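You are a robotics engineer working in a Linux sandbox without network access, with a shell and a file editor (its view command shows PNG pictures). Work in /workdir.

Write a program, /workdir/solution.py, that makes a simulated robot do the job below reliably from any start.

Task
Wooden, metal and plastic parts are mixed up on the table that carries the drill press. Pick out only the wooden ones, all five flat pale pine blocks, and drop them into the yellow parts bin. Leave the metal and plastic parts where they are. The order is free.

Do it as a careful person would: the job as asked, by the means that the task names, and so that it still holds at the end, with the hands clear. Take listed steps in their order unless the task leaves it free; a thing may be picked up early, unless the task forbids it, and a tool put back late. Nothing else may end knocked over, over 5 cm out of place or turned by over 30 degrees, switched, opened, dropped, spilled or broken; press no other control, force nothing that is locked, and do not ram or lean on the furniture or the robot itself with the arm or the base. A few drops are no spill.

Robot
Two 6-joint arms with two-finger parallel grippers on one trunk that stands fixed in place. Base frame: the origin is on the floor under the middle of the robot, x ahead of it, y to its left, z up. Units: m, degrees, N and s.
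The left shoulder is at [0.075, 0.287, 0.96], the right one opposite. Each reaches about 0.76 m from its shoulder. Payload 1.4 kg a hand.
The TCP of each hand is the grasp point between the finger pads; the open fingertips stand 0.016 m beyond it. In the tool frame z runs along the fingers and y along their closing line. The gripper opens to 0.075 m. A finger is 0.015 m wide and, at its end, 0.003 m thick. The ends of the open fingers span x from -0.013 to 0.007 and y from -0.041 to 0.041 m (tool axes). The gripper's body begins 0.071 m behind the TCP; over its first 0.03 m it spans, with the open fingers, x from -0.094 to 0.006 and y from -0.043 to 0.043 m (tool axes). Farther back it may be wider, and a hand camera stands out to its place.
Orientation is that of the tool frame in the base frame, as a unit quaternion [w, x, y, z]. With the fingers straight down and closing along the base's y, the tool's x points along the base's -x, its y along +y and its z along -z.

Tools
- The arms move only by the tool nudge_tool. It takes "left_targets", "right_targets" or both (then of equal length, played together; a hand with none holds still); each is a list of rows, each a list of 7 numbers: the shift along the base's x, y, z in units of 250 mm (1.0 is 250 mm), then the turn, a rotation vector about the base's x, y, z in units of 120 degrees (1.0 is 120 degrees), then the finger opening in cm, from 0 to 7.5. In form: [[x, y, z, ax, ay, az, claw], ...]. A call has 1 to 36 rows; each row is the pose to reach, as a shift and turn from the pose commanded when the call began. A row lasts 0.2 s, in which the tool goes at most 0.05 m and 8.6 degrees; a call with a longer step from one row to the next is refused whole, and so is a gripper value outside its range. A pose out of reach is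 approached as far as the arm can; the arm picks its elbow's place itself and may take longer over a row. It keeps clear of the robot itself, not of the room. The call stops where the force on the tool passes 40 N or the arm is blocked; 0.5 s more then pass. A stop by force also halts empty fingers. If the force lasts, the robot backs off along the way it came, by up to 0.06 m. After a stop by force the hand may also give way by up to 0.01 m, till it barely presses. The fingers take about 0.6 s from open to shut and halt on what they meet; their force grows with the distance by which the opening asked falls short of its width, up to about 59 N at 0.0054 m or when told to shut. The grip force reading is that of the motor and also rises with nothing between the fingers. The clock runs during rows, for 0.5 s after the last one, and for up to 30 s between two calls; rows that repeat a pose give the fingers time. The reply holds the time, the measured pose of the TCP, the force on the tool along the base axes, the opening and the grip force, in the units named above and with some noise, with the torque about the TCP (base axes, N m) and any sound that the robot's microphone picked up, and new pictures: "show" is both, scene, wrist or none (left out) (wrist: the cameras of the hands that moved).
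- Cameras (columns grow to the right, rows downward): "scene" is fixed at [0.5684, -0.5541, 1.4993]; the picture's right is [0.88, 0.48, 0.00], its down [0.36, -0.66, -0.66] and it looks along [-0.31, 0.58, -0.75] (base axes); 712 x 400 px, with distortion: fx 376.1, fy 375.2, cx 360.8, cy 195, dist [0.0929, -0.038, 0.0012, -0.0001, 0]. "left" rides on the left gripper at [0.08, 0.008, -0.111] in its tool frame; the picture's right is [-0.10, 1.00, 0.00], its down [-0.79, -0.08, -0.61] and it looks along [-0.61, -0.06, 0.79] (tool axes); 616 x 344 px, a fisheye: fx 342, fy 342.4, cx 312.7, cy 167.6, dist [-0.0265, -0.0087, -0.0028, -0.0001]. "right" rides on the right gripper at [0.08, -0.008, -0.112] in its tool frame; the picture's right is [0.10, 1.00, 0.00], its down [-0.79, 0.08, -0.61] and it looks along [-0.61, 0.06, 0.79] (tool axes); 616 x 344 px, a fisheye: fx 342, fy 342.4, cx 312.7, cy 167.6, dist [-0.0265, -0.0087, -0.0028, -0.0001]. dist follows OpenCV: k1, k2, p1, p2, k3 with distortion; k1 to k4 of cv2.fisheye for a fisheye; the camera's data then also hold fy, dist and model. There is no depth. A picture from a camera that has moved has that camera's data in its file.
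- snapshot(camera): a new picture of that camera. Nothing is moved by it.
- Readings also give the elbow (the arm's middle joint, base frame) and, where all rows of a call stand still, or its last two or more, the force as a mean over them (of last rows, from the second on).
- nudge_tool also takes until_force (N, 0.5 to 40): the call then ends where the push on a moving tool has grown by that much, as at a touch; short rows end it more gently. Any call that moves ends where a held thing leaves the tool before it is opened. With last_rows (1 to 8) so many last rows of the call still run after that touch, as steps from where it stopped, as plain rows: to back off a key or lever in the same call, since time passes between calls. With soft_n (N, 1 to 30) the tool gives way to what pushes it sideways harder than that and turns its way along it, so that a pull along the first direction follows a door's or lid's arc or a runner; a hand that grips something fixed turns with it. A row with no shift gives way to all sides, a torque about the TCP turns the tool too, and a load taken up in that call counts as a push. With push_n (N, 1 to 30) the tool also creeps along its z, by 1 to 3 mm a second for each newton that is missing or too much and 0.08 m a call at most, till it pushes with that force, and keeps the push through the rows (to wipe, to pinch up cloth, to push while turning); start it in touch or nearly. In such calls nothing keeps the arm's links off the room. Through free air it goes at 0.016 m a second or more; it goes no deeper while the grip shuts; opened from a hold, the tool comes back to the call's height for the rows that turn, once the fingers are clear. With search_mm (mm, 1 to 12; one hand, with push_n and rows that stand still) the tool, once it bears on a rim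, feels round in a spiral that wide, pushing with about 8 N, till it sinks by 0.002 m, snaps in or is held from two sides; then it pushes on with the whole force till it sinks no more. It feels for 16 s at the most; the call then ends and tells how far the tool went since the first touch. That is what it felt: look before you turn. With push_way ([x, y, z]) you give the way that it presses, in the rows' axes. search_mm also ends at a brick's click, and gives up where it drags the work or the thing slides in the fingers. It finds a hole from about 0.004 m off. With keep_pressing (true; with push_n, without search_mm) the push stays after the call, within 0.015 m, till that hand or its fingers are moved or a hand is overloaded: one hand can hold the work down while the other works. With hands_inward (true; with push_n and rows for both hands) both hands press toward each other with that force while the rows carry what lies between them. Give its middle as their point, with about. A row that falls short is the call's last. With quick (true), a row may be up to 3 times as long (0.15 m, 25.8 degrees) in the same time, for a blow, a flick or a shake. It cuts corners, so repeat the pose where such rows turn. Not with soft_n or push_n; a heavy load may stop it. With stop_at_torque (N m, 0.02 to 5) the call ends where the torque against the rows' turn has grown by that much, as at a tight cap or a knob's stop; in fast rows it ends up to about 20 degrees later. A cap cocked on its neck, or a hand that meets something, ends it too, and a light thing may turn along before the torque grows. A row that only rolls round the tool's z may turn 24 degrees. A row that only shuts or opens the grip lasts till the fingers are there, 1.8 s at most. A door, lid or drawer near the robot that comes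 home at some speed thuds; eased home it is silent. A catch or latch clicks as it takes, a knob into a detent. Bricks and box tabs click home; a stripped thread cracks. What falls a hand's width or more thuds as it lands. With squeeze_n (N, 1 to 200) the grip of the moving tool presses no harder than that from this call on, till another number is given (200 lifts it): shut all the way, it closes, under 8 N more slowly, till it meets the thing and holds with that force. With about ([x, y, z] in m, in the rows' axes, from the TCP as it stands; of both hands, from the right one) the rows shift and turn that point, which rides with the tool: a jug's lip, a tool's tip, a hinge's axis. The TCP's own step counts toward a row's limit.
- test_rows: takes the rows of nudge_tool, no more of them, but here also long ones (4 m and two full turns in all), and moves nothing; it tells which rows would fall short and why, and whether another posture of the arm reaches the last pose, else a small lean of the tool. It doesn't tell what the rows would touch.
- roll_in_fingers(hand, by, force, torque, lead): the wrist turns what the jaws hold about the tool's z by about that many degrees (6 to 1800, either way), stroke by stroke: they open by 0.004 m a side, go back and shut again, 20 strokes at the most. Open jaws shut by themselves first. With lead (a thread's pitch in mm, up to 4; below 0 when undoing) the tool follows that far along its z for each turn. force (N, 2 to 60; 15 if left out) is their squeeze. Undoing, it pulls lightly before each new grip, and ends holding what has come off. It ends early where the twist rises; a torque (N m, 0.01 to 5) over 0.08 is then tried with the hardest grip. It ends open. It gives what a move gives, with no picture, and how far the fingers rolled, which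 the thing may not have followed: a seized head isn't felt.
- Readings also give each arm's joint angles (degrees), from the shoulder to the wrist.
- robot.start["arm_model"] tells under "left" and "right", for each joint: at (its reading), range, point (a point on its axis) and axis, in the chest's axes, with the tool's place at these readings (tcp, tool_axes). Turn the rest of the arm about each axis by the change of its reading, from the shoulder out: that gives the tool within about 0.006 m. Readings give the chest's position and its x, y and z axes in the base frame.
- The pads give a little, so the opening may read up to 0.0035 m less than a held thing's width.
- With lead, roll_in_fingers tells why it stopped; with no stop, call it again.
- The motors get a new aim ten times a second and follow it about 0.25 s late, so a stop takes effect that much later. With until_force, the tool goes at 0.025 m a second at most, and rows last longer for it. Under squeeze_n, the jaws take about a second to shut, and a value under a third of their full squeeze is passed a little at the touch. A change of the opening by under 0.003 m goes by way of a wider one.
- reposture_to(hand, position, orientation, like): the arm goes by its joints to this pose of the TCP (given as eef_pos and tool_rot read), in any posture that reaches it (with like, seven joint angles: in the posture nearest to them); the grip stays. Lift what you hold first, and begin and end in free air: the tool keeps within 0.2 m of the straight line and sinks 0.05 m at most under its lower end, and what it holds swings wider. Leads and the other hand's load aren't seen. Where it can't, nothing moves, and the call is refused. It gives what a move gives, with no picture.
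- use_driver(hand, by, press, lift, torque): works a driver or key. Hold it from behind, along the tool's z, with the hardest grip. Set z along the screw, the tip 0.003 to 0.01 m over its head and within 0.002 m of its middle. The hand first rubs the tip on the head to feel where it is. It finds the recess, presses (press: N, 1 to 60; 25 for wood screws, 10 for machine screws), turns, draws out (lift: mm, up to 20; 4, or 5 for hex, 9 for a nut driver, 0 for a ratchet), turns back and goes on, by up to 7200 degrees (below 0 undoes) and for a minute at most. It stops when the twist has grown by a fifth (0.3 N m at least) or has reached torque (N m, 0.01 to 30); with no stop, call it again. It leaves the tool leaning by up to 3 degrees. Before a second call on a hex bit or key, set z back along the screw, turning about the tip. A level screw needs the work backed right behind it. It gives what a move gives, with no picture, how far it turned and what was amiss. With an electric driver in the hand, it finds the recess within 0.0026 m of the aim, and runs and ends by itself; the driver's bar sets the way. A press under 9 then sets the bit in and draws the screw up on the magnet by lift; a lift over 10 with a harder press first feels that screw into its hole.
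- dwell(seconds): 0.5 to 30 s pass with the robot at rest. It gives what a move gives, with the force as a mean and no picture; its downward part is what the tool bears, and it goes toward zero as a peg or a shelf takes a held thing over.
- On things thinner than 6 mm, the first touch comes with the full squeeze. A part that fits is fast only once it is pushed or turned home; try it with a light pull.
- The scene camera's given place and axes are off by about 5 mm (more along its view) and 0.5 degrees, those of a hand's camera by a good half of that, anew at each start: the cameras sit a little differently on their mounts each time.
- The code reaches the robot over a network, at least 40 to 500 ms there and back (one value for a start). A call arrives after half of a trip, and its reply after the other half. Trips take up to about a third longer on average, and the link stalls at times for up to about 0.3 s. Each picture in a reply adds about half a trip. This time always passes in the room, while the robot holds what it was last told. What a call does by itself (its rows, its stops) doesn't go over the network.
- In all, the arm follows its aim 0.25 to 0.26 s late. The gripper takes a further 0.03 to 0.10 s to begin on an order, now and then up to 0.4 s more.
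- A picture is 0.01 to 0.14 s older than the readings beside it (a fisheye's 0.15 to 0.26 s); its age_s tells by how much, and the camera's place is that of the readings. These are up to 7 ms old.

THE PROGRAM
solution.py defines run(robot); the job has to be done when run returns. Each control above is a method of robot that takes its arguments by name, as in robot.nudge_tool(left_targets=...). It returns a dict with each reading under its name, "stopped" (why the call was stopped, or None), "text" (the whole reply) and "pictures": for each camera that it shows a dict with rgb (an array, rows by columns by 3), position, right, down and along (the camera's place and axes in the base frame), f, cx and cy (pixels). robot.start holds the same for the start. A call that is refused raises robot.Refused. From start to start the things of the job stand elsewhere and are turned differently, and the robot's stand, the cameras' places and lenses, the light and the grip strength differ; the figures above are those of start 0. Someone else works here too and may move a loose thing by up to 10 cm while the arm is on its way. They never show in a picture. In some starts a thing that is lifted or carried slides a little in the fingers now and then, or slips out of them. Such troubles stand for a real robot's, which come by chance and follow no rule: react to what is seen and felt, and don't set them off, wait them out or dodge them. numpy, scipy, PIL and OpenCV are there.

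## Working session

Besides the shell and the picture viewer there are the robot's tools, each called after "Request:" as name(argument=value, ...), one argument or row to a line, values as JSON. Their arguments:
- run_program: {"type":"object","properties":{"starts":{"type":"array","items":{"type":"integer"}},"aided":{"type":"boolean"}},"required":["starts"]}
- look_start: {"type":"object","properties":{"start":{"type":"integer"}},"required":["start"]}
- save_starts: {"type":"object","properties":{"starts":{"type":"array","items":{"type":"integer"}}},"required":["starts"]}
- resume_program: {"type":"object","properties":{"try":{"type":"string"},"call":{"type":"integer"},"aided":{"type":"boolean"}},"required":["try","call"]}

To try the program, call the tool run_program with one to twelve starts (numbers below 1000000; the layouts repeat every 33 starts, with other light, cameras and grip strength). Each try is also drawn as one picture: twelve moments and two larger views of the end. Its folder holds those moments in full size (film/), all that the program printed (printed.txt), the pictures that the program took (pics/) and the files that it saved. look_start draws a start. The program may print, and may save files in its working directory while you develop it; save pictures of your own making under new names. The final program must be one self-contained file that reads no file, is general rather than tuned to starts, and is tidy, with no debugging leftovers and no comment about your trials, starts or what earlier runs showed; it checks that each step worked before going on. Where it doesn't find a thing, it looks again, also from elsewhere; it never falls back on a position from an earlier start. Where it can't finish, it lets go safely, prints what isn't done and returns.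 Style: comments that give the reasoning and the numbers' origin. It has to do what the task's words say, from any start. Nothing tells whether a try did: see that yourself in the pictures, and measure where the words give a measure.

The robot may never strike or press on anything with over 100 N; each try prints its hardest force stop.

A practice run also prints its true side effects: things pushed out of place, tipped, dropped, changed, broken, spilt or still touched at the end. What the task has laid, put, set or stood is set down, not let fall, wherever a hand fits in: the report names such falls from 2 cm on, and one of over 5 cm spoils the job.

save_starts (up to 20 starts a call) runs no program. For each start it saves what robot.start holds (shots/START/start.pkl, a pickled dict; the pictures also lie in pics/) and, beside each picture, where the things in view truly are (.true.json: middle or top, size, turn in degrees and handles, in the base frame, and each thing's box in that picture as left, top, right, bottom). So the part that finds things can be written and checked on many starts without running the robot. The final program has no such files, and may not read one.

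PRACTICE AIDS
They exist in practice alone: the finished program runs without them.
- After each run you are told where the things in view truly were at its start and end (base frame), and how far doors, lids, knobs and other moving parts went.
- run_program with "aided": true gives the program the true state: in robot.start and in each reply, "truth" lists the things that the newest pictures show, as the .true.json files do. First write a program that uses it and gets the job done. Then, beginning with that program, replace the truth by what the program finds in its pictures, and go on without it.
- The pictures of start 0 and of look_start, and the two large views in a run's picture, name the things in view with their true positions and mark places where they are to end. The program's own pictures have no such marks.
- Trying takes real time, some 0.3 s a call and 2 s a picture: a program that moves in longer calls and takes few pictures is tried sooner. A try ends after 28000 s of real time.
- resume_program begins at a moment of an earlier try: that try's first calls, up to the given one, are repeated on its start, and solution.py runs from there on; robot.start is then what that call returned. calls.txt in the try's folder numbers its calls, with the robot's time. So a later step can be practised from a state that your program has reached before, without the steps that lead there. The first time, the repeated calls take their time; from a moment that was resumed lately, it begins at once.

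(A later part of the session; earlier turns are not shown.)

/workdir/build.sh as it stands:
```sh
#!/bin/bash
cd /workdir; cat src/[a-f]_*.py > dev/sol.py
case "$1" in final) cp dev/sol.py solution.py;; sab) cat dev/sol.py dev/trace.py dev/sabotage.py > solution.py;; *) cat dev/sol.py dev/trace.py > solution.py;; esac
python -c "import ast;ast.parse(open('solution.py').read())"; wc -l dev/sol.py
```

```bash
cd /workdir && ./build.sh final && awk 'length>100' solution.py | wc -l && (python -m pyflakes solution.py 2>&1 | head) ; grep -n -i -E "open\(|pickle|trace|debug|TODO|truth|trial|start [0-9]|earlier run" solution.py; sed -n 1,480p solution.py
```

```text
1944 dev/sol.py
0
python3.13: No module named pyflakes
"""Put the five pine blocks on the drill press's table into the yellow parts bin.

Seeing: blocks, bin and press base are solids of known size. Each is first
found as a rectangle in a view from above, and then its outline is fitted to
the edges in the pictures. The same fit corrects the pose of the hand that took
the picture, which the motors' readings give only to some degrees. Only what has
both the colour of pine and the size of a block is ever picked up.

Moving: every pose and path is checked with a model of the whole hand and wrist
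against what has been seen, above all the press's overhanging table.

The job: the arm nearer the bin fills it. A block beyond that arm's reach is
first brought closer by the other arm, and one that leaves no room for the open
fingers is first slid clear. The last look before a grip or a release is taken
from right above the place, so things may move in the meantime. A step that is
seen or felt to fail raises Setback, and the job goes on from a fresh look.

Units are metres, degrees and newtons; a pose is a 4 x 4 matrix.
"""
import itertools

import cv2
import numpy as np
from scipy.ndimage import map_coordinates, maximum_filter
from scipy.spatial import ConvexHull
from scipy.spatial.transform import Rotation

BLOCK_COUNT = 5
FULL_OPENING = 0.075
# Length, width and height, as measured on the things.
BLOCK_SIZE = np.array([0.090, 0.060, 0.019])
BIN_SIZE = np.array([0.220, 0.140, 0.090])
PRESS_BASE_SIZE = np.array([0.420, 0.228, 0.030])


# ------------------------------------------------------------------- geometry

def shift(x=0.0, y=0.0, z=0.0):
    pose = np.eye(4)
    pose[:3, 3] = x, y, z
    return pose


def turn(x=0.0, y=0.0, z=0.0):
    """The pose that turns by this rotation vector."""
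    pose = np.eye(4)
    pose[:3, :3] = cv2.Rodrigues(np.radians([x, y, z], dtype=float))[0]
    return pose


def apply(pose, points):
    """Points of a pose's own frame in the outer frame; takes stacks of poses too."""
    return points @ np.swapaxes(pose[..., :3, :3], -1, -2) + pose[..., None, :3, 3]


def difference(pose, other):
    """Shift and rotation vector, in base axes, that lead from other to pose."""
    rotation = Rotation.from_matrix(pose[:3, :3] @ other[:3, :3].T)
    return np.r_[pose[:3, 3] - other[:3, 3], rotation.as_rotvec(degrees=True)]


def moved(pose, step):
    """The pose after such a shift and turn about its own origin."""
    result = turn(*step[3:]) @ pose
    result[:3, 3] = pose[:3, 3] + step[:3]
    return result


def raised(poses, by):
    poses = poses.copy()
    poses[..., 2, 3] += by
    return poses


def length(vectors):
    return np.linalg.norm(vectors, axis=-1)


def unit(vectors):
    return vectors / (length(vectors)[..., None] + 1e-12)


def apart(pose, other):
    """Level distance of two poses."""
    return length(pose[..., :2, 3] - other[..., :2, 3])


def near(pose, other, distance, angle):
    change = difference(pose, other)
    return length(change[:3]) < distance and length(change[3:]) < angle


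def heading(pose):
    return np.degrees(np.arctan2(pose[1, 0], pose[0, 0]))


def box_corners(size):
    return np.array(list(itertools.product((-0.5, 0.5), repeat=3))) * size


def prism(profile, *sides):
    """Corners of a solid that has this profile in x and z between two values of y."""
    return np.array([[x, y, z] for x, z in profile for y in sides])


class Shape:
    """A convex solid about its middle, with sample points along its edges.

    cue names the image in which the solid stands out from its background, and
    contrast is the least step in that image that counts as its edge.
    """

    def __init__(self, corners, spacing, cue, contrast):
        self.corners, self.cue, self.contrast = corners, cue, contrast
        self.size = np.ptp(corners, axis=0)
        hull = ConvexHull(corners)
        self.faces = np.unique(hull.equations.round(6), axis=0)
        samples = []
        for i, neighbours in enumerate(hull.neighbors):
            for j in neighbours[neighbours > i]:
                normals = hull.equations[[i, j], :3]
                if normals[0] @ normals[1] < 0.999:
                    a, b = corners[np.intersect1d(hull.simplices[i], hull.simplices[j])]
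                    count = max(1, int(length(b - a) / spacing) - 1)
                    samples += [(point, unit(b - a), normals)
                                for point in np.linspace(a, b, count + 2)[1:-1]]
        self.points, self.tangents, self.normals = map(np.array, zip(*samples))

    def outline(self, eye):
        """Points of the silhouette seen from eye, their edges' directions and ways out."""
        facing = np.einsum("nkj,nj->nk", self.normals, eye - self.points) > 0
        rim = facing[:, 0] != facing[:, 1]
        return self.points[rim], self.tangents[rim], self.normals[rim].sum(axis=1)

    def crossed(self, eye, points):
        """Whether the lines from eye to the points pass through the solid."""
        start = self.faces[:, :3] @ eye + self.faces[:, 3]
        rate = (points - eye) @ self.faces[:, :3].T + 1e-12
        enter = np.where(rate < 0, -start / rate, 0).max(axis=1)
        leave = np.where(rate > 0, -start / rate, 1).min(axis=1)
        return enter < np.minimum(leave, 1)


class Hollow(Shape):
    """A shape built of convex pieces. Only its silhouette differs from that of their hull."""

    def __init__(self, pieces, *details):
        super().__init__(np.vstack(pieces), *details)
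        self.pieces = [Shape(corners, *details) for corners in pieces]

    def outline(self, eye):
        points, tangents, ways_out = map(np.vstack, zip(*(p.outline(eye) for p in self.pieces)))
        background = eye + 9 * (points + 0.001 * ways_out - eye)
        rim = ~np.any([piece.crossed(eye, background) for piece in self.pieces], axis=0)
        return points[rim], tangents[rim], ways_out[rim]


class FingerOutline:
    """The edges of the wide open fingers that their own camera sees (tool frame)."""
    cue, contrast = "dark", 0.15
    # Measured on the gripper; y counts from the pad's face.
    EDGES = ([[0.007, 0.0026, 0.012], [0.007, 0.0062, -0.008]],
             [[0.007, 0.0080, -0.015], [0.007, 0.0201, -0.044]],
             [[-0.006, 0.0004, 0.015], [-0.018, 0.0010, 0.005]],
             [[-0.021, 0.0011, 0.002], [-0.046, 0.0030, -0.025]])

    def outline(self, _eye):
        samples = []
        for side, (a, b) in itertools.product((-1, 1), np.array(self.EDGES)):
            way_out = np.array([0, side * np.sign(a[0]), 0])
            a, b = (np.array([a, b]) + [0, FULL_OPENING / 2, 0]) * [1, side, 1]
            samples += [(point, unit(b - a), way_out) for point in np.linspace(a, b, 10)]
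        return map(np.array, zip(*samples))


BLOCK = Shape(box_corners(BLOCK_SIZE), 0.005, "wood", 0.07)
# The bin: two sides, the closed end, and a tray that ends in the low slanted lip at +x.
BIN_TRAY = [(-0.11, 0.004), (-0.11, -0.045), (0.088, -0.045), (0.111, 0.004)]
BIN_SIDE = BIN_TRAY[1:] + [(0.068, 0.044), (-0.11, 0.044)]
BIN_END = [(-0.11, -0.045), (-0.107, -0.045), (-0.107, 0.044), (-0.11, 0.044)]
BIN = Hollow([prism(BIN_SIDE, -0.07, -0.067), prism(BIN_SIDE, 0.067, 0.07),
              prism(BIN_END, -0.067, 0.067), prism(BIN_TRAY, -0.067, 0.067)], 0.010, "yellow", 0.25)
PRESS_BASE = Shape(box_corners(PRESS_BASE_SIZE), 0.025, "dark", 0.25)


class Thing:
    """A shape at a pose. A fit holds it near its prior pose by the six spreads."""

    def __init__(self, shape, pose, spread, prior=None):
        self.shape, self.pose, self.spread = shape, pose, spread
        self.prior = pose if prior is None else prior

    def local(self, points):
        return (points - self.pose[:3, 3]) @ self.pose[:3, :3]

    def crossed(self, eye, points):
        return self.shape.crossed(self.local(eye), self.local(points))

    def corners(self):
        return apply(self.pose, self.shape.corners)

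    def depth(self, points):
        """How far inside the thing the points lie; below zero, outside."""
        faces = self.shape.faces
        return -(self.local(points) @ faces[:, :3].T + faces[:, 3]).max(axis=-1)


def spreads(level=1e-5, height=1e-5, tilt=1e-3, yaw=1e-3):
    """Standard deviations of a pose, in the order of difference(); fixed by default."""
    return np.array([level, level, height, tilt, tilt, yaw])


ON_TABLE = spreads(level=0.05, yaw=30)
TUMBLED = spreads(0.02, 0.005, 15, 15)
LEANING = spreads(0.02, 0.001, 15, 15)
SCENE_CAMERA = spreads(0.008, 0.012, 0.5, 0.5)  # the play of its mount


# ------------------------------------------------------------------- pictures

# Hull of one finger (tool frame, y from the pad's face), to mask it in pictures.
FINGER_HULL = np.array([
    [0.007, 0, 0.016], [0.007, 0.003, 0.016], [-0.005, 0, 0.016], [-0.019, 0, 0.005],
    [-0.070, 0.002, -0.045], [-0.070, 0.022, -0.050], [0.007, 0.0235, -0.053],
    [0.007, 0.0235, -0.068], [0.007, 0, -0.062]])
WORK_AREA = ((0.15, 0.86), (-0.5, 0.5))  # x and y; holds all that the arms can reach


def colour_ratios(rgb):
    """Logarithms of yellow to blue, red to green, and brightness.

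    Shade hardly changes the two ratios. The offset calms them in dark pixels, and
    the gain undoes the cameras' fading of colours that come close to white.
    """
    offset = 6
    red, green, blue = cv2.split(cv2.GaussianBlur(rgb.astype(np.float32), (0, 0), 0.8) + offset)
    gain = np.interp(green - offset, [200, 240, 252, 255], [1, 1.25, 1.6, 2]).astype(np.float32)
    return (gain * np.log((red + green) / (2 * blue)), np.log(red / green),
            np.log((red + green + blue) / 3))


def table_tint(rgb):
    """The table's two colour ratios in this camera: it is the palest large surface."""
    yellow, red, light = colour_ratios(rgb)
    usable = rgb.max(axis=2) < 252
    pale = usable & (light > np.percentile(light[usable], 80))
    return np.percentile(yellow[pale], 30), np.percentile(red[pale], 30)


class View:
    """One picture. Its camera sits at pose @ mount; pose is the hand's, if it has one."""

    def __init__(self, picture, tint, pose, spread, mount=np.eye(4), opening=None):
        self.lens, self.on_hand = picture, opening is not None
        self.pose, self.prior, self.spread, self.mount = pose, pose, spread, mount
        yellow, red, light = colour_ratios(picture["rgb"])
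        yellow, red = yellow - tint[0], red - tint[1]
        # Over the table's, pine's yellow ratio is 0.2 to 0.4 and the bin's over 0.8;
        # the red ratio of either is under 0.3, and of the red parts over 0.7.
        self.is_red = red > 0.45
        self.is_yellow = (yellow > 0.7) & ~self.is_red
        painted = grown(self.is_red | (yellow > 0.85), 1)
        # In deep shade the table takes on the colour of what is near, so dark counts less.
        self.paleness = np.exp(np.minimum(light - np.percentile(light, 90), 0))
        wood = np.clip(yellow * self.paleness ** 0.6, -0.05, 0.45)
        self.cues = {"wood": np.where(painted, 0, wood),
                     "yellow": np.where(self.is_red, 0.45, np.clip(yellow, 0.45, 1.1)),
                     "dark": -light}
        self.hidden = np.zeros(light.shape, bool) if opening is None else self.hand_mask(opening)

    @property
    def eye(self):
        return (self.pose @ self.mount)[:3, 3]

    def project(self, points):
        """Pixels of base-frame points, by OpenCV's two lens models."""
        camera, lens, k = self.pose @ self.mount, self.lens, self.lens["dist"]
        x, y, z = np.moveaxis((points - camera[:3, 3]) @ camera[:3, :3], -1, 0)
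        if lens["model"] == "fisheye":
            radius = np.hypot(x, y) + 1e-9
            angle = np.minimum(np.arctan2(radius, z), 1.45)  # beyond, the series folds back
            scale = angle * np.polyval([k[3], k[2], k[1], k[0], 1], angle ** 2) / radius
            u, v = x * scale, y * scale
        else:
            x, y = x / np.maximum(z, 0.01), y / np.maximum(z, 0.01)
            r2 = np.minimum(x * x + y * y, 1.6)  # likewise
            scale = np.polyval([k[4], k[1], k[0], 1], r2)
            u = x * scale + 2 * k[2] * x * y + k[3] * (r2 + 2 * x * x)
            v = y * scale + 2 * k[3] * x * y + k[2] * (r2 + 2 * y * y)
        return np.stack([lens["f"] * u + lens["cx"], lens["fy"] * v + lens["cy"]], axis=-1)

    def pixels_per_metre(self, point):
        return self.lens["f"] / length(point - self.eye)

    def silhouette(self, corners):
        """Mask of a convex solid. The lens bends its edges, so they are drawn in pieces."""
        mask = np.zeros(self.is_red.shape, np.uint8)
        triangles = corners[ConvexHull(corners).simplices]
        borders = np.linspace(triangles, np.roll(triangles, -1, axis=1), 6, axis=2)
        for border in self.project(borders.reshape(len(triangles), -1, 3)):
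            cv2.fillPoly(mask, [border.round().astype(np.int32)], 1)
        return mask > 0

    def silhouettes(self, solids):
        return np.any([self.silhouette(corners) for corners in solids], axis=0)

    def hand_mask(self, opening):
        """The pixels that the camera's own fingers and their slides cover."""
        parts = [(FINGER_HULL + [0, opening / 2, 0]) * [1, side, 1] for side in (-1, 1)]
        parts.append(box_corners([0.1, 0.122, 0.022]) + [-0.043, 0, -0.072])
        return grown(self.silhouettes(apply(self.pose, part) for part in parts), 5)

    def sample(self, image, pixels):
        """Values of an image at the pixels; NaN outside it or behind the hand."""
        image = np.where(self.hidden, np.nan, image)
        return map_coordinates(image, [pixels[..., 1], pixels[..., 0]], order=1, cval=np.nan)

    def from_above(self, image, grid, height, cover=None):
        """The image laid on a level plane; NaN also where the covering thing hides it."""
        points = np.concatenate([grid, np.full(grid.shape[:2] + (1,), height)], axis=2)
        values = self.sample(image, self.project(points)).astype(np.float32)
        if cover is not None:
            values[cover.crossed(self.eye, points.reshape(-1, 3)).reshape(values.shape)] = np.nan
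        return values

    def find_edges(self, thing, others, reach):
        """Search across the thing's outline, by reach to each side, for its edge.

        Gives the outline points in sight, the pixel normals there, the pixels of
        the edge (NaN where there is none) and the share of the outline in sight.
        """
        points, tangents, ways_out = thing.shape.outline(thing.local(self.eye))
        along, outside, points = (apply(thing.pose, points + 0.001 * way)
                                  for way in (tangents, ways_out, 0))
        pixels = self.project(points)
        normals = unit(self.project(along) - pixels)[:, ::-1] * [1, -1]
        normals *= np.sign(np.sum((self.project(outside) - pixels) * normals, axis=1))[:, None]

        span = int(max(3, reach * self.pixels_per_metre(points.mean(axis=0))))
        width = max(3, span // 5)
        offsets = np.arange(-span - width, span + width + 1)
        profiles = self.sample(self.cues[thing.shape.cue],
                               pixels[:, None] + offsets[:, None] * normals[:, None])
        kernel = -np.sign(np.arange(-width, width + 1)) / width
        steps = np.lib.stride_tricks.sliding_window_view(profiles, len(kernel), axis=1) @ kernel
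        in_sight = np.isfinite(steps[:, span - 1:span + 2]).all(axis=1)
        for other in others:
            if other is not thing:
                # In front of its own kind, a thing shows no edge either.
                beyond = 1.5 if other.shape is thing.shape else 1.0
                past = points + 3 * (outside - points)
                in_sight &= ~other.crossed(self.eye, self.eye + beyond * (past - self.eye))

        # The strongest step wins, the nearer of two equal ones; a parabola finds its very peak.
        nearness = 1 - 0.4 * np.linspace(-1, 1, 2 * span + 1) ** 2
        best = np.clip(np.argmax(np.nan_to_num(steps) * nearness, axis=1), 1, 2 * span - 1)
        before, peak, after = (steps[np.arange(len(best)), best + i] for i in (-1, 0, 1))
        between = (after - before) / np.maximum(4 * peak - 2 * before - 2 * after, 1e-6)
        is_edge = (peak > thing.shape.contrast) & (np.abs(between) < 1.5)
        edges = pixels + np.where(is_edge, best - span + between, np.nan)[:, None] * normals
        return points[in_sight], normals[in_sight], edges[in_sight], in_sight.mean()

    def misses(self, points, normals, edges):
        """By how many pixels the points lie outside the edges found for them."""
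        return np.sum((self.project(points) - edges) * normals, axis=-1)


def grown(mask, pixels):
    disc = cv2.getStructuringElement(cv2.MORPH_ELLIPSE, (2 * pixels + 1,) * 2)
    return cv2.dilate(mask.astype(np.uint8), disc) > 0


def shrunk(mask, pixels):
    return ~grown(~mask, pixels)


def camera_pose(picture):
    pose = shift(*picture["position"])
    axes = np.column_stack([picture["right"], picture["down"], picture["along"]])
    pose[:3, :3] = Rotation.from_matrix(axes).as_matrix()
    return pose


def table_grid(cell, area=WORK_AREA):
    return np.stack(np.meshgrid(*(np.arange(*ends, cell) for ends in area), indexing="ij"), axis=2)


def find_rectangles(views, shape, table, cell, cover=None, yaws=np.arange(0, 180, 7.5)):
    """Likely poses of a shape that stands on the table, with scores up to 1, best first.

    A place is inside its footprint only if the picture shows the shape's colour
    both at the table's height and at the top's, which takes out the side faces.
    The score counts the steps in colour along the footprint's border.
    """
    grid = table_grid(cell)
    half = shape.size[:2] / 2
    border = [(np.roll([side * half[axis], t * half[1 - axis]], axis), np.roll([side, 0], axis))
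              for axis in (0, 1) for side in (-1, 1)
              for t in np.linspace(-0.75, 0.75, 4 + 2 * axis)]
    pairs = np.array([[point - 2 * cell * out, point + 2 * cell * out] for point, out in border])
    pad = int(length(half) / cell) + 4
    rows, columns = grid.shape[:2]
    scores = np.zeros((len(yaws), rows, columns), np.float32)
    for view in views:
        foot, top = (view.from_above(view.cues[shape.cue], grid, height, cover)
                     for height in (table, table + shape.size[2]))
        footprint = np.pad(np.fmin(foot, top) / (2 * shape.contrast), pad, constant_values=np.nan)
        for score, yaw in zip(scores, yaws):
            cells = (pairs @ turn(z=yaw)[:2, :2].T / cell).round().astype(int) + pad
            for pair in cells:
                inner, outer = (footprint[i:i + rows, j:j + columns] for i, j in pair)
                score += np.clip(cv2.patchNaNs(inner - outer, 0), -0.3, 1)
    best = cv2.GaussianBlur(scores.max(axis=0), (0, 0), 0.7) / (len(pairs) * len(views))
    peaks = np.argwhere((best == maximum_filter(best, 7)) & (best > 0.15))
    found = [(best[i, j], shift(*grid[i, j], table + shape.size[2] / 2)
              @ turn(z=yaws[scores[:, i, j].argmax()])) for i, j in peaks]
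    return sorted(found, key=lambda item: -item[0])


def fit(views, things, reach, move_views=False, others=()):
    """Move the things, and the cameras if asked, till the outlines lie on the edges.

    Gauss-Newton steps, while the search narrows from reach to 2 mm. Edges far
    off count little. The others stay put and only hide what is behind them.
    """
    bodies = list(things) + (list(views) if move_views else [])
    slots = {body: slice(6 * i, 6 * i + 6) for i, body in enumerate(bodies)}
    firmness = np.concatenate([body.spread for body in bodies]) ** -2.0
    for narrowed in np.geomspace(reach, 0.002, 6):
        found = []
        for view, thing in itertools.product(views, things):
            *measured, _ = view.find_edges(thing, [*things, *others], narrowed)
            points, normals, edges = (a[np.isfinite(measured[2][:, 0])] for a in measured)
            found.append((view, thing, points, normals, edges))
        local = [thing.local(points) for _, thing, points, _, _ in found]
        for _ in range(3):
            hessian = np.diag(firmness)
            slope = firmness * np.concatenate([difference(b.pose, b.prior) for b in bodies])
            for (view, thing, _, normals, edges), points in zip(found, local):
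                points = apply(thing.pose, points)
                miss = view.misses(points, normals, edges)
                nudged = view.misses(points + 1e-5 * np.eye(3)[:, None], normals, edges)
                rate = (nudged - miss).T / 1e-5
                jacobian = np.zeros((len(points), len(slope)))
                for body, sign in ((thing, 1), (view, -1)):
                    if body in slots:
                        lever = np.radians(np.cross(points - body.pose[:3, 3], rate))
                        jacobian[:, slots[body]] = sign * np.c_[rate, lever]
                # Neighbouring points err alike, so each is trusted to a few pixels only.
                noise = np.maximum(1.5, 0.4 * narrowed * view.pixels_per_metre(points))
                weight = 0.5 / (noise ** 2 + miss ** 2)
                hessian += jacobian.T @ (weight[:, None] * jacobian)
                slope += jacobian.T @ (weight * miss)
            step = -np.linalg.solve(hessian, slope)
            for body in bodies:
                body.pose = moved(body.pose, step[slots[body]])


def support(views, thing, others=(), strict=True):
    """The share of the thing's outline that the views bear out.

    If strict, the share that they deny is taken off. Deep shade denies nothing.
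    """
    total = 0.0
    for view in views:
        points, normals, edges, in_sight = view.find_edges(thing, others, 0.004)
        if len(points):
            slack = np.maximum(1.5, 0.0025 * view.pixels_per_metre(points))
            borne_out = np.abs(view.misses(points, normals, edges)) < slack
            denied = ~borne_out & (view.sample(view.paleness, view.project(points)) > 0.4)
            total += in_sight * max(0, borne_out.mean() - strict * denied.mean())
    return total


# ------------------------------------------------------------ what lies where

PART_HEIGHT = 0.018    # of the tallest metal or plastic part
BIN_FLOOR = 0.004      # over the table
SAME_PLACE = 0.02, 10  # a block that is found within this distance and angle has not moved
WOOD_COLOUR = 0.12     # of the wood cue: midway between the table and the palest pine
```

```bash
cd /workdir && sed -n 480,1000p solution.py
```

```text
WOOD_COLOUR = 0.12     # of the wood cue: midway between the table and the palest pine
MOSTLY_WOOD = 0.75     # of a block's place; the rest allows for shade and glare
BIN_MATCH = 0.8        # of bin_overlap(), which is 0.85 or more for a bin in its right place
KNOWN_PLACE = spreads(level=0.003, yaw=1.5)  # how well one look places a thing
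# Points across a block's middle plane, 5 mm in from its sides.
BLOCK_CORE = np.array([[x, y, 0] for x in np.linspace(-0.04, 0.04, 7)
                       for y in np.linspace(-0.025, 0.025, 5)])

# Opposite corners of boxes, from the middle of the press's base (x toward its column): its
# table with all above it, the table's bracket and the column. Measured, and 10 mm added.
PRESS_OVERHEAD = [((-0.245, -0.140, 0.265), (0.020, 0.140, 0.9)),
                  ((-0.020, -0.060, 0.230), (0.200, 0.060, 0.9)),
                  ((0.070, -0.065, 0.000), (0.200, 0.065, 0.9))]
# The bin's walls and lip, from its middle; thickened outward so that nothing fits through them.
BIN_WALLS = [((-0.13, 0.066, -0.045), (0.10, 0.090, 0.045)),
             ((-0.13, -0.090, -0.045), (0.10, -0.066, 0.045)),
             ((-0.13, -0.090, -0.045), (-0.106, 0.090, 0.045)),
             ((0.103, -0.090, -0.045), (0.12, 0.090, 0.006))]


def box_between(pose, corner, opposite):
    return pose @ shift(*np.add(corner, opposite) / 2), np.subtract(opposite, corner)


def collides(pose, things):
    """Whether a block at this pose would be inside one of the things."""
    core = apply(pose, BLOCK_CORE)
    return any((thing.depth(core) > 0).any() for thing in things)


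def steep(view, points):
    """Whether the view looks down on the points by 22 degrees at least; flatter views mislead."""
    sight = view.eye - points
    return length(sight[..., :2]) < 2.5 * sight[..., 2]


def wood_share(views, pose, cover=None):
    """The share of a block's place that looks like wood in the best view; NaN if unseen."""
    core = apply(pose, BLOCK_CORE)
    shares = []
    for view in views:
        colours = view.sample(view.cues["wood"], view.project(core))
        shown = np.isfinite(colours) & steep(view, core)
        if cover is not None:
            shown &= ~cover.crossed(view.eye, core)
        if shown.mean() > 1 / 3:
            shares.append(np.mean(colours[shown] > WOOD_COLOUR))
    return max(shares, default=np.nan)


def own_wood(view, pose, others):
    """The share of a block's silhouette that is wood of no other thing, less the bare ground."""
    whole = shrunk(view.silhouette(apply(pose, BLOCK.corners)), 1)
    explained = grown(view.silhouettes(other.corners() for other in others), 2)
    votes = np.clip(view.cues["wood"] / 0.04 - 2, -1.5, 1)
    return votes[whole & ~explained & ~view.hidden].sum() / (whole.sum() + 200)


def bin_overlap(views, pose):
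    """How well a bin at this pose covers just what is yellow, from 0 to 1; NaN if too little shows.

    Wood, which may lie in it, does not count. A glimpse is enough to confirm its
    place, but may be all shade, so it takes three times as much to deny it.
    """
    both = either = 0
    for view in views:
        covered = view.silhouettes(apply(pose, piece.corners) for piece in BIN.pieces)
        yellow = grown(shrunk(view.is_yellow, 2), 2)
        counted = ~view.hidden & (view.cues["wood"] < WOOD_COLOUR)
        if not view.on_hand:
            # Here the arms and the press may hide a part of it, and the room has its own yellow.
            counted &= yellow & view.silhouette(apply(pose, box_corners(BIN_SIZE + [0.2, 0.2, 0])))
        both += np.sum(counted & covered & yellow)
        either += np.sum(counted & (covered | yellow))
    glimpse = 2400 if views[0].on_hand else 700  # pixels; a tenth of the bin in a good view
    return both / either if either > glimpse * (1 if both > BIN_MATCH * either else 3) else np.nan


def resting_poses():
    """The ways in which a block can rest over the origin: on an edge, or flat on another."""
    tilts = [turn(x=angle) for angle in (10, 20, 30, 45, 60, 75, 90)]
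    tilts += [turn(y=angle) for angle in (8, 16, 25, 40, 55, 70, 90)]
    poses = np.array([turn(z=yaw) @ tilt for yaw in range(0, 360, 12) for tilt in tilts])
    poses = raised(poses, -apply(poses, BLOCK.corners)[..., 2].min(axis=1))
    return np.r_[poses, [shift(z=1.5 * BLOCK_SIZE[2]) @ turn(z=yaw) for yaw in range(0, 180, 12)]]


def fitted(views, thing, reach, others=()):
    """The thing's support after a fit, and the thing."""
    fit(views, [thing], reach, others=others)
    return support(views, thing, others), thing


def first(option):
    return option[0]


class Workplace:
    """The table's height and the things on it, as last seen."""

    def __init__(self):
        self.table = self.bin = self.press = None
        self.bin_is_sure = True  # whether it was in its place when that was last in view
        self.blocks = []  # those outside the bin
        self.seen = []    # those of them that the last look showed
        self.binned = []  # the poses, in the bin's frame, of those that were laid in it
        self.parts = []   # the metal and plastic parts, as boxes (pose, size)
        self.ground = np.empty((0, 2))  # points on which something has been seen to stand

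    @property
    def things(self):
        return self.blocks + [thing for thing in (self.bin, self.press) if thing is not None]

    def find_table(self, views):
        """Take the table's height from the bin, seen by several cameras."""
        grid = table_grid(0.01)

        def agreement(height):
            masks = np.array([np.nan_to_num(view.from_above(view.is_yellow, grid, height)) > 0.5
                              for view in views]).sum(axis=0)
            return np.sum(masks * (masks - 1)) / (masks.sum() + 1)

        middle = max(np.arange(0.55, 0.95, 0.01), key=agreement)
        found = find_rectangles(views, BIN, middle - BIN_SIZE[2] / 2, 0.007)
        best, most = None, 0.5
        for (_, pose), end in itertools.product(found[:2], (0, 180)):
            thing = Thing(BIN, pose @ turn(z=end), spreads(0.05, 0.05, yaw=30))
            for reach in (0.06, 0.015):
                fit(views, [thing], reach, move_views=True)
            if (score := support(views, thing)) > most:
                best, most = (thing, [view.pose for view in views]), score
            for view in views:
                view.pose = view.prior
        if best is not None:
            self.bin = best[0]
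            self.table = self.bin.pose[2, 3] - BIN_SIZE[2] / 2
            for view, pose in zip(views, best[1]):
                view.pose = pose

    def find_press(self, views):
        """Find the press by its dark base, whose long side faces the robot.

        Its own table hides much of it, so it is enough that this side and the
        free end are both seen: a dark corner with the pale table all round it.
        """
        found = find_rectangles(views, PRESS_BASE, self.table, 0.007, self.bin,
                                yaws=np.arange(75, 106, 5))
        most = 3
        for _, pose in found[:12]:
            press = Thing(PRESS_BASE, pose, ON_TABLE)
            fit(views, [press], 0.02, others=[self.bin])
            side = end = 0
            for view in views:
                points, normals, edges, _ = view.find_edges(press, [self.bin], 0.004)
                x, y, _ = press.local(points[np.abs(view.misses(points, normals, edges)) < 2]).T
                side += np.sum(y > PRESS_BASE_SIZE[1] / 2 - 0.001)
                end += np.sum(x < 0.001 - PRESS_BASE_SIZE[0] / 2)
            if min(side, end) > most:
                self.press, most = press, min(side, end)

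    def find_parts(self, view):
        """Renew the boxes round the other small things, as far as the view shows them.

        They are red or full of corners. The table is plain, and its edges are straight.
        """
        cell, height = 0.002, self.table + PART_HEIGHT / 2
        grid = table_grid(cell)
        known = view.silhouettes(thing.corners() for thing in self.things)
        paleness, red, known = (view.from_above(image, grid, height)
                                for image in (view.paleness, shrunk(view.is_red, 2), known))
        corners = np.sqrt(np.abs(cv2.cornerMinEigenVal(np.nan_to_num(paleness), 5)))
        below = length(grid - view.eye[:2]) < 1.7 * (view.eye[2] - height)  # by 30 degrees or more
        shown = below & shrunk(known < 0.5, 4)
        busy = shown & ((corners > 0.045) | (red > 0.5))
        busy = grown(shrunk(grown(busy, 3), 7), 4)  # joins the specks and wipes out thin lines
        surely_shown = shrunk(shown, 10)
        self.parts = [(pose, size) for pose, size in self.parts if not
                      surely_shown[tuple(((pose[:2, 3] - grid[0, 0]) / cell).astype(int))]]
        for contour in cv2.findContours(busy.astype(np.uint8), cv2.RETR_EXTERNAL,
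                                        cv2.CHAIN_APPROX_NONE)[0]:
            middle, size, yaw = cv2.minAreaRect(
                grid[contour[:, 0, 1], contour[:, 0, 0]].astype(np.float32))
            pose = shift(*middle, height) @ turn(z=yaw)
            # No part is as long as a block, and a small patch may be a piece of a part only.
            if max(size) < 0.085 and all(apart(pose, other) > 0.02 for other, _ in self.parts):
                self.parts.append((pose, np.r_[np.maximum(size, 0.036), PART_HEIGHT]))

    def block_guesses(self, views, least_score, layer=0):
        """Rough poses of blocks that lie flat on the table, or on so many others."""
        found = find_rectangles(views, BLOCK, self.table + layer * BLOCK_SIZE[2], 0.003, self.bin)
        return [pose for score, pose in found[:30]
                if score > least_score and not collides(pose, [self.bin])
                and wood_share(views, pose, self.bin) > MOSTLY_WOOD]

    def tumbled_guesses(self, view):
        """Poses other than flat on the table, for each patch of wood that no flat block explains.

        The picture is laid on a level plane, and each resting pose is scored by the
        wood that its shadow on that plane covers, less the bare ground.
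        """
        cell, height = 0.003, self.table + BLOCK_SIZE[2]
        half, play = 28, 8  # in cells: half of the longest shadow, and how far it is shifted
        grid = table_grid(cell)
        known = [self.bin] + [block for block in self.blocks if self.lies_flat(block.pose)]
        known = grown(view.silhouettes(thing.corners() for thing in known), 2)
        votes = np.where(known, 0, np.clip(view.cues["wood"] / 0.08 - 1, -1, 1))
        votes = np.nan_to_num(view.from_above(votes, grid, height))
        _, _, patches, middles = cv2.connectedComponentsWithStats(np.uint8(shrunk(votes > 0, 3)))
        guesses = []
        for area, (column, row) in zip(patches[1:, cv2.CC_STAT_AREA], middles[1:].astype(int)):
            middle = np.r_[grid[row, column], height]
            # From a quarter of a block's end face to nearly three blocks in a heap.
            if not (0.0003 < area * cell ** 2 < 0.015 and steep(view, middle)):
                continue
            side = 2 * (half + play) + 1
            patch = np.pad(votes, half + play)[row:row + side, column:column + side]
            options = []
            for pose in raised(resting_poses(), self.table):
                scale = (view.eye[2] - pose[2, 3]) / (view.eye[2] - height)
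                pose[:3, 3] = view.eye + scale * (middle - view.eye)
                rays = apply(pose, BLOCK.corners) - view.eye
                corners = view.eye + rays * (height - view.eye[2]) / rays[:, 2:] - middle
                outline = cv2.convexHull(np.int32(corners[:, 1::-1] / cell + half + 0.5))
                shadow = cv2.fillConvexPoly(np.zeros((2 * half + 1,) * 2, np.float32), outline, 1)
                _, score, _, at = cv2.minMaxLoc(cv2.matchTemplate(patch, shadow, cv2.TM_CCORR))
                options.append((score, shift(*scale * cell * (np.array(at[::-1]) - play)) @ pose))
            guesses += [pose for _, pose in sorted(options, key=first)[-12:]]
        return guesses

    def in_press(self, pose):
        """Whether the pose is in the press's base or behind its middle, where the column shines."""
        press, place = self.press, pose[:3, 3]
        return press is not None and (press.depth(place) > 0 or press.local(place)[1] < 0)

    def lies_flat(self, pose, layer=0):
        """Whether a block lies flat on the table, or on so many others, to within 5 mm."""
        heights = np.sort(apply(pose, BLOCK.corners)[:, 2]) - self.table
        return np.abs(heights - np.repeat([layer, layer + 1], 4) * BLOCK_SIZE[2]).max() < 0.005

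    def laid_flat(self, pose, layer=0):
        height = self.table + (layer + 0.5) * BLOCK_SIZE[2]
        return Thing(BLOCK, shift(*pose[:2, 3], height) @ turn(z=heading(pose)), ON_TABLE)

    def anchored(self, pose):
        """A block at this pose, tied to what it rests on, and to its old place if still there."""
        if self.lies_flat(pose, layer=1):
            return self.laid_flat(pose, layer=1)
        if not self.lies_flat(pose):
            # Unless it lies on top of another thing, its lowest corner is on the table.
            gap = apply(pose, BLOCK.corners)[:, 2].min() - self.table
            if gap > 0.012:
                return Thing(BLOCK, pose, TUMBLED)
            return Thing(BLOCK, pose, LEANING, raised(pose, -gap))
        block = self.laid_flat(pose)
        for known, end in itertools.product(self.blocks, (0, 180)):
            pose = block.pose @ turn(z=end)
            if self.lies_flat(known.pose) and near(pose, known.pose, *SAME_PLACE):
                return Thing(BLOCK, pose, KNOWN_PLACE, self.laid_flat(known.pose).pose)
        return block

    def align(self, views):
        """Correct the cameras' poses by the bin and the blocks that are plain to see."""
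        plain = [self.bin]
        tumbled = [block for block in self.blocks if not self.lies_flat(block.pose)]
        for pose in self.block_guesses(views, 0.5):
            if not collides(pose, plain + tumbled):
                plain.append(self.anchored(pose))
        fit(views, plain, 0.012, move_views=True)

    def follow_bin(self, views):
        """Take the bin's new place if the views speak clearly for another one.

        Its two long sides alone, a third of the outline, don't tell where it is. A small
        change is rather an error of the camera's pose, so the bin stays tied then.
        """
        def merit(thing):
            overlap, way = bin_overlap(views, thing.pose), apart(thing.pose, self.bin.pose)
            borne_out = support(views, thing, self.blocks, strict=False)
            plausible = overlap > BIN_MATCH and (borne_out > 0.4 or way < SAME_PLACE[0])
            return overlap + borne_out / 3 - way if plausible else 0

        yaws = heading(self.bin.pose) + np.arange(-45, 46, 7.5)
        guesses = [pose for _, pose in find_rectangles(views, BIN, self.table, 0.007, yaws=yaws)]
        found = max((fitted(views, Thing(BIN, pose, ON_TABLE), 0.03, self.blocks)[1]
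                     for pose in [self.bin.pose] + guesses[:3]), key=merit)
        if merit(found) > merit(self.bin) + 0.05:
            if near(found.pose, self.bin.prior, *SAME_PLACE):
                found.prior, found.spread = self.bin.prior, KNOWN_PLACE
            self.bin = found
            for view in views:
                view.pose = view.prior
            self.align(views)

    def watch_bin(self, view):
        """Follow the bin in the scene camera's view, where it has moved by more than that errs."""
        known = self.bin
        self.follow_bin([view])
        if near(self.bin.pose, known.pose, 0.015, 5):
            self.bin = known

    def find_blocks(self, views, tumbled):
        """The blocks that the views show outside the bin.

        Blocks that lie end to end can look like one in between, and a block's end
        like its side. So the places where blocks were seen before count double, and
        their rivals half. A pose that is free to tilt fits more easily and counts less.
        """
        flat = [block for block in self.blocks if self.lies_flat(block.pose)]
        odd = [block.pose for block in self.blocks if block not in flat]
        guesses = [(pose, ON_TABLE, 1) for pose in self.block_guesses(views, 0.2)]
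        if tumbled or odd:
            guesses += [(pose, TUMBLED, 0.75) for pose in odd + self.tumbled_guesses(views[0])]
            guesses += [(pose, ON_TABLE, 1) for pose in self.block_guesses(views, 0.2, layer=1)
                        if collides(raised(pose, -BLOCK_SIZE[2]), flat)]
        guesses = [(block.pose, KNOWN_PLACE, 2) for block in flat] + [
            (pose, spread, weight / (1 + collides(pose, flat))) for pose, spread, weight in guesses]
        options = []
        for pose, spread, weight in guesses:
            others = [self.bin] + [block for block in self.blocks if not collides(pose, [block])]
            score, block = fitted(views, Thing(BLOCK, pose, spread), 0.008, others)
            options.append((weight * score, block.pose))
        taken = [self.bin]
        for score, pose in sorted(options, key=first, reverse=True):
            # One end of a block alone, a fifth of its outline, is not enough.
            if score < 0.22 or self.in_press(pose) or collides(pose, taken):
                continue
            others = taken + [block for block in flat if not collides(pose, [block])]
            if (wood_share(views, pose, self.bin) > MOSTLY_WOOD
                    and any(own_wood(view, pose, others) > 0.1 for view in views)):
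                taken.append(self.anchored(pose))
        return taken[1:]

    def update(self, views, tumbled=False):
        """Bring all up to date, the cameras' poses too. With tumbled, blocks may lie any way."""
        self.bin = Thing(BIN, self.bin.pose, KNOWN_PLACE)
        self.align(views)
        self.follow_bin(views)
        if (overlap := bin_overlap(views, self.bin.pose)) > BIN_MATCH or overlap < 0.5:
            self.bin_is_sure = overlap > BIN_MATCH
        self.seen = self.find_blocks(views, tumbled)
        fit(views, self.seen + [self.bin], 0.004, move_views=True)
        # A block that was not seen is kept, unless its place shows something else.
        self.blocks = self.seen + [block for block in self.blocks
                                   if not collides(block.pose, self.seen + [self.bin])
                                   and not wood_share(views, block.pose, self.bin) < 0.6]
        if self.press is None and len(views) == 1:
            self.find_press(views)
        for view in views:
            if view.on_hand:
                self.find_parts(view)
        self.ground = np.vstack([self.ground] + [thing.corners()[:, :2] for thing in self.things])

    def lies_in_bin(self, view, pose):
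        """Whether wood shows in the bin right under where a block left the hand; it is noted."""
        below = raised(pose, min(0, self.bin.pose[2, 3] - pose[2, 3]))
        if self.bin.depth(below[:3, 3]) > 0 and wood_share([view], below) > 0.5:
            self.binned.append(np.linalg.inv(self.bin.pose) @ below)
            return True
        return False

    def has_fallen_into_bin(self, view, pose):
        """Whether a block lost at this pose shows in the bin, if only as wood that is new there."""
        new = view.cues["wood"] > WOOD_COLOUR
        for old in self.binned:
            pile = self.bin.pose @ shift(*old[:2, 3], -0.015) @ turn(z=heading(old))
            new &= ~view.silhouette(apply(pile, box_corners(BLOCK_SIZE + [0.01, 0.01, 0.04])))
        spots = np.array(list(itertools.product(np.arange(-0.095, 0.09, 0.005),
                                                np.arange(-0.06, 0.061, 0.005), [0])))
        spots = spots[view.sample(new, view.project(apply(self.bin.pose, spots))) > 0.5]
        if len(spots) * 0.005 ** 2 < 0.1 * BLOCK_SIZE[0] * BLOCK_SIZE[1]:
            return self.lies_in_bin(view, pose)
        self.binned.append(shift(*spots.mean(axis=0)))
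        return True

    def free_blocks(self):
        """The blocks on which no other one lies."""
        return [block for block in self.blocks if not collides(
            raised(block.pose, BLOCK_SIZE[2]), [other for other in self.blocks
                                                if other.pose[2, 3] > block.pose[2, 3] + 0.003])]

    def inside_table(self, poses):
        """How far the poses lie inside the area that is known to be table."""
        borders = ConvexHull(self.ground).equations
        return -(poses[..., :2, 3] @ borders[:, :2].T + borders[:, 2]).max(axis=-1)

    def boxes(self, without=None):
        """All that stands on the table, as boxes. Without the bin means: within its walls."""
        solids = [thing for thing in self.things if thing is not without]
        boxes = self.parts + [(thing.pose, thing.shape.size) for thing in solids]
        if self.press is not None:
            boxes += [box_between(self.press.pose, *ends) for ends in PRESS_OVERHEAD]
        if without is self.bin:
            boxes += [box_between(self.bin.pose, *ends) for ends in BIN_WALLS]
        return boxes


# ------------------------------------------------------------------- the arms

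ROWS_A_CALL, ROW_UNITS = 36, np.repeat([0.25, 120], 3)  # of nudge_tool
FINGERS_DOWN = turn(y=180)
PAD = np.array([-0.003, 0, 0.009])  # the middle of what the pads cover of a flat block's side
FINGERTIP = 0.016  # beyond the TCP
LET_GO = 0.010     # how much wider than a block the fingers open to let it go
MOST_LEAD = 0.05   # of the command over the tool; the soft joints then push with some 15 N
# Between the pads a block can slide two ways, and turn about their closing line.
IN_FINGERS = np.array([0.008, 0.001, 0.004, 1, 8, 1])


def tool_poses(numbers):
    """Poses from rows of x, y, z, yaw, roll and pitch.

    With all angles 0 the fingers point down. The pitch is about their closing
    line; below zero, the fingertips lead and the wrist stays nearer the robot.
    """
    numbers = np.asarray(numbers, float)
    rows = numbers.reshape(-1, 6)
    poses = np.tile(np.eye(4), (len(rows), 1, 1))
    poses[:, :3, :3] = Rotation.from_euler("ZXY", rows[:, 3:], degrees=True).as_matrix()
    poses[:, :3, 3] = rows[:, :3]
    return (poses @ FINGERS_DOWN).reshape(numbers.shape[:-1] + (4, 4))


def tool_numbers(pose):
    angles = Rotation.from_matrix((pose @ FINGERS_DOWN)[:3, :3]).as_euler("ZXY", degrees=True)
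    return np.r_[pose[:3, 3], angles]


def hand_spheres(opening, held=None):
    """The hand, with a block held at that pose, as rows of x, y, z, radius (tool frame).

    A finger is a triangular plate, straight at the back and slanting forward,
    that thickens from 3 mm at its tip to 23.5 mm at its root.
    """
    rows = []
    for z in np.linspace(FINGERTIP, -0.062, 9):
        front = np.interp(z, [-0.049, -0.040, -0.025, 0.005, 0.016],
                          [-0.095, -0.068, -0.046, -0.019, -0.007])
        outer = opening / 2 + np.interp(z, [-0.053, 0.016], [0.0235, 0.003])
        rows += [(x, side * outer, z, 0) for side in (-1, 1)
                 for x in np.linspace(front, 0.007, 2 + int((0.007 - front) / 0.018))]
    rows += [(x, y, -0.078, 0.012) for x in (-0.082, -0.056, -0.03, -0.005)
             for y in (-0.032, 0, 0.032)]                              # slides
    rows += [(-0.044, 0, z, 0.033) for z in (-0.11, -0.145, -0.18)]     # motors
    rows += [(0.02, 0, -0.116, 0.01), (0.05, 0, -0.116, 0.01), (0.086, 0, -0.119, 0.022)]  # camera
    if held is not None:
        rows += [(*point, 0) for point in apply(held, np.r_[BLOCK.corners, BLOCK.points[::4]])]
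    return np.array(rows)


def distance_to_boxes(points, boxes):
    """Distance of each point from the nearest of the boxes (pose, size); negative inside."""
    flat = points.reshape(-1, 3).T.astype(np.float32)
    nearest = np.ones(flat.shape[1], np.float32)
    for pose, size in boxes:
        inverse = np.linalg.inv(pose).astype(np.float32)
        beyond = np.abs(inverse[:3, :3] @ flat + inverse[:3, 3:]) - np.float32(size)[:, None] / 2
        outside = np.sqrt(np.square(np.maximum(beyond, 0)).sum(axis=0))
        nearest = np.minimum(nearest, outside + np.minimum(beyond.max(axis=0), 0))
    return nearest.reshape(points.shape[:-1])


class Linkage:
    """An arm's joints and wrist, worked out in closed form from the tool's pose.

    Joint 1 swings the arm's plane, joints 2 to 4 bend in it, and the axes of
    joints 5 and 6 meet in that plane at a point that is fixed in the tool.
    """

    def __init__(self, model, chest):
        used = [0, 1, 3, 4, 5, 6]  # the model lists a fixed third joint
        points = np.array(model["point"])[used] + chest
        axes = np.array(model["axis"])[used]
        tool = shift(*(np.array(model["tcp"]) + chest))
        tool[:3, :3] = np.array(model["tool_axes"]).T
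        wrist = points[5] + axes[5] * ((points[4] - points[5]) @ axes[5])
        self.wrist = (wrist - tool[:3, 3]) @ tool[:3, :3]
        self.root = np.r_[points[0, :2], points[1, 2]]
        self.offset, self.upper, self.fore, self.drop = length(
            np.diff([self.root, *points[1:4], wrist], axis=0))
        signs = np.sign(np.sum(axes * self.jacobian(tool)[3:].T, axis=1))
        travel = np.array(model["range"])[used] - np.array(model["at"])[used, None]
        self.limits = np.sort(self.solve(tool)[0][:, None] + signs[:, None] * travel, axis=1)

    def solve(self, poses):
        """Joint angles, by this class's own zeros, and the wrist's points and axes."""
        wrist = poses[..., :3, :3] @ self.wrist + poses[..., :3, 3]
        out = unit((wrist - self.root) * [1, 1, 0])
        across = np.cross([0, 0, 1], out)
        ahead = unit(np.cross(poses[..., :3, 2], across))
        up = np.cross(ahead, across)
        knuckle = wrist + self.drop * up
        shoulder = self.root + self.offset * out
        span = knuckle - shoulder
        excess = length(span) ** 2 - self.upper ** 2 - self.fore ** 2
        bend = np.arccos(np.clip(excess / (2 * self.upper * self.fore), -1, 1))

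        def angle(vector, sine_axis, cosine_axis):
            return np.arctan2(np.sum(vector * sine_axis, -1), np.sum(vector * cosine_axis, -1))

        lift = angle(span, out, [0, 0, 1]) - np.arctan2(self.fore * np.sin(bend),
                                                        self.upper + self.fore * np.cos(bend))
        angles = [angle(out, [0, 1, 0], [1, 0, 0]), lift, bend,
                  np.pi + angle(up, out, [0, 0, 1]) - lift - bend,
                  angle(poses[..., :3, 2], across, -up),
                  angle(ahead, poses[..., :3, 1], -poses[..., :3, 0])]
        forearm = out * np.sin(lift + bend)[..., None] + np.cos(lift + bend)[..., None] * [0, 0, 1]
        return np.degrees(np.stack(angles, axis=-1)), dict(
            shoulder=shoulder, knuckle=knuckle, wrist=wrist, forearm=forearm, ahead=ahead,
            across=across, up=up, spare=self.upper + self.fore - length(span))

    def jacobian(self, pose):
        """The tool's shift and turn for one degree of each joint; a column a joint."""
        frame = self.solve(pose)[1]
        elbow = frame["knuckle"] - self.fore * frame["forearm"]
        points = [self.root, frame["shoulder"], elbow, frame["knuckle"], *[frame["wrist"]] * 2]
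        axes = [[0, 0, 1], *[frame["across"]] * 3, frame["ahead"], pose[:3, 2]]
        return np.c_[np.radians(np.cross(axes, pose[:3, 3] - points)), axes].T

    def reach_left(self, poses, offsets):
        """How far the poses are from the arm's limits; a degree of a joint counts as 3 mm."""
        angles, frame = self.solve(poses)
```

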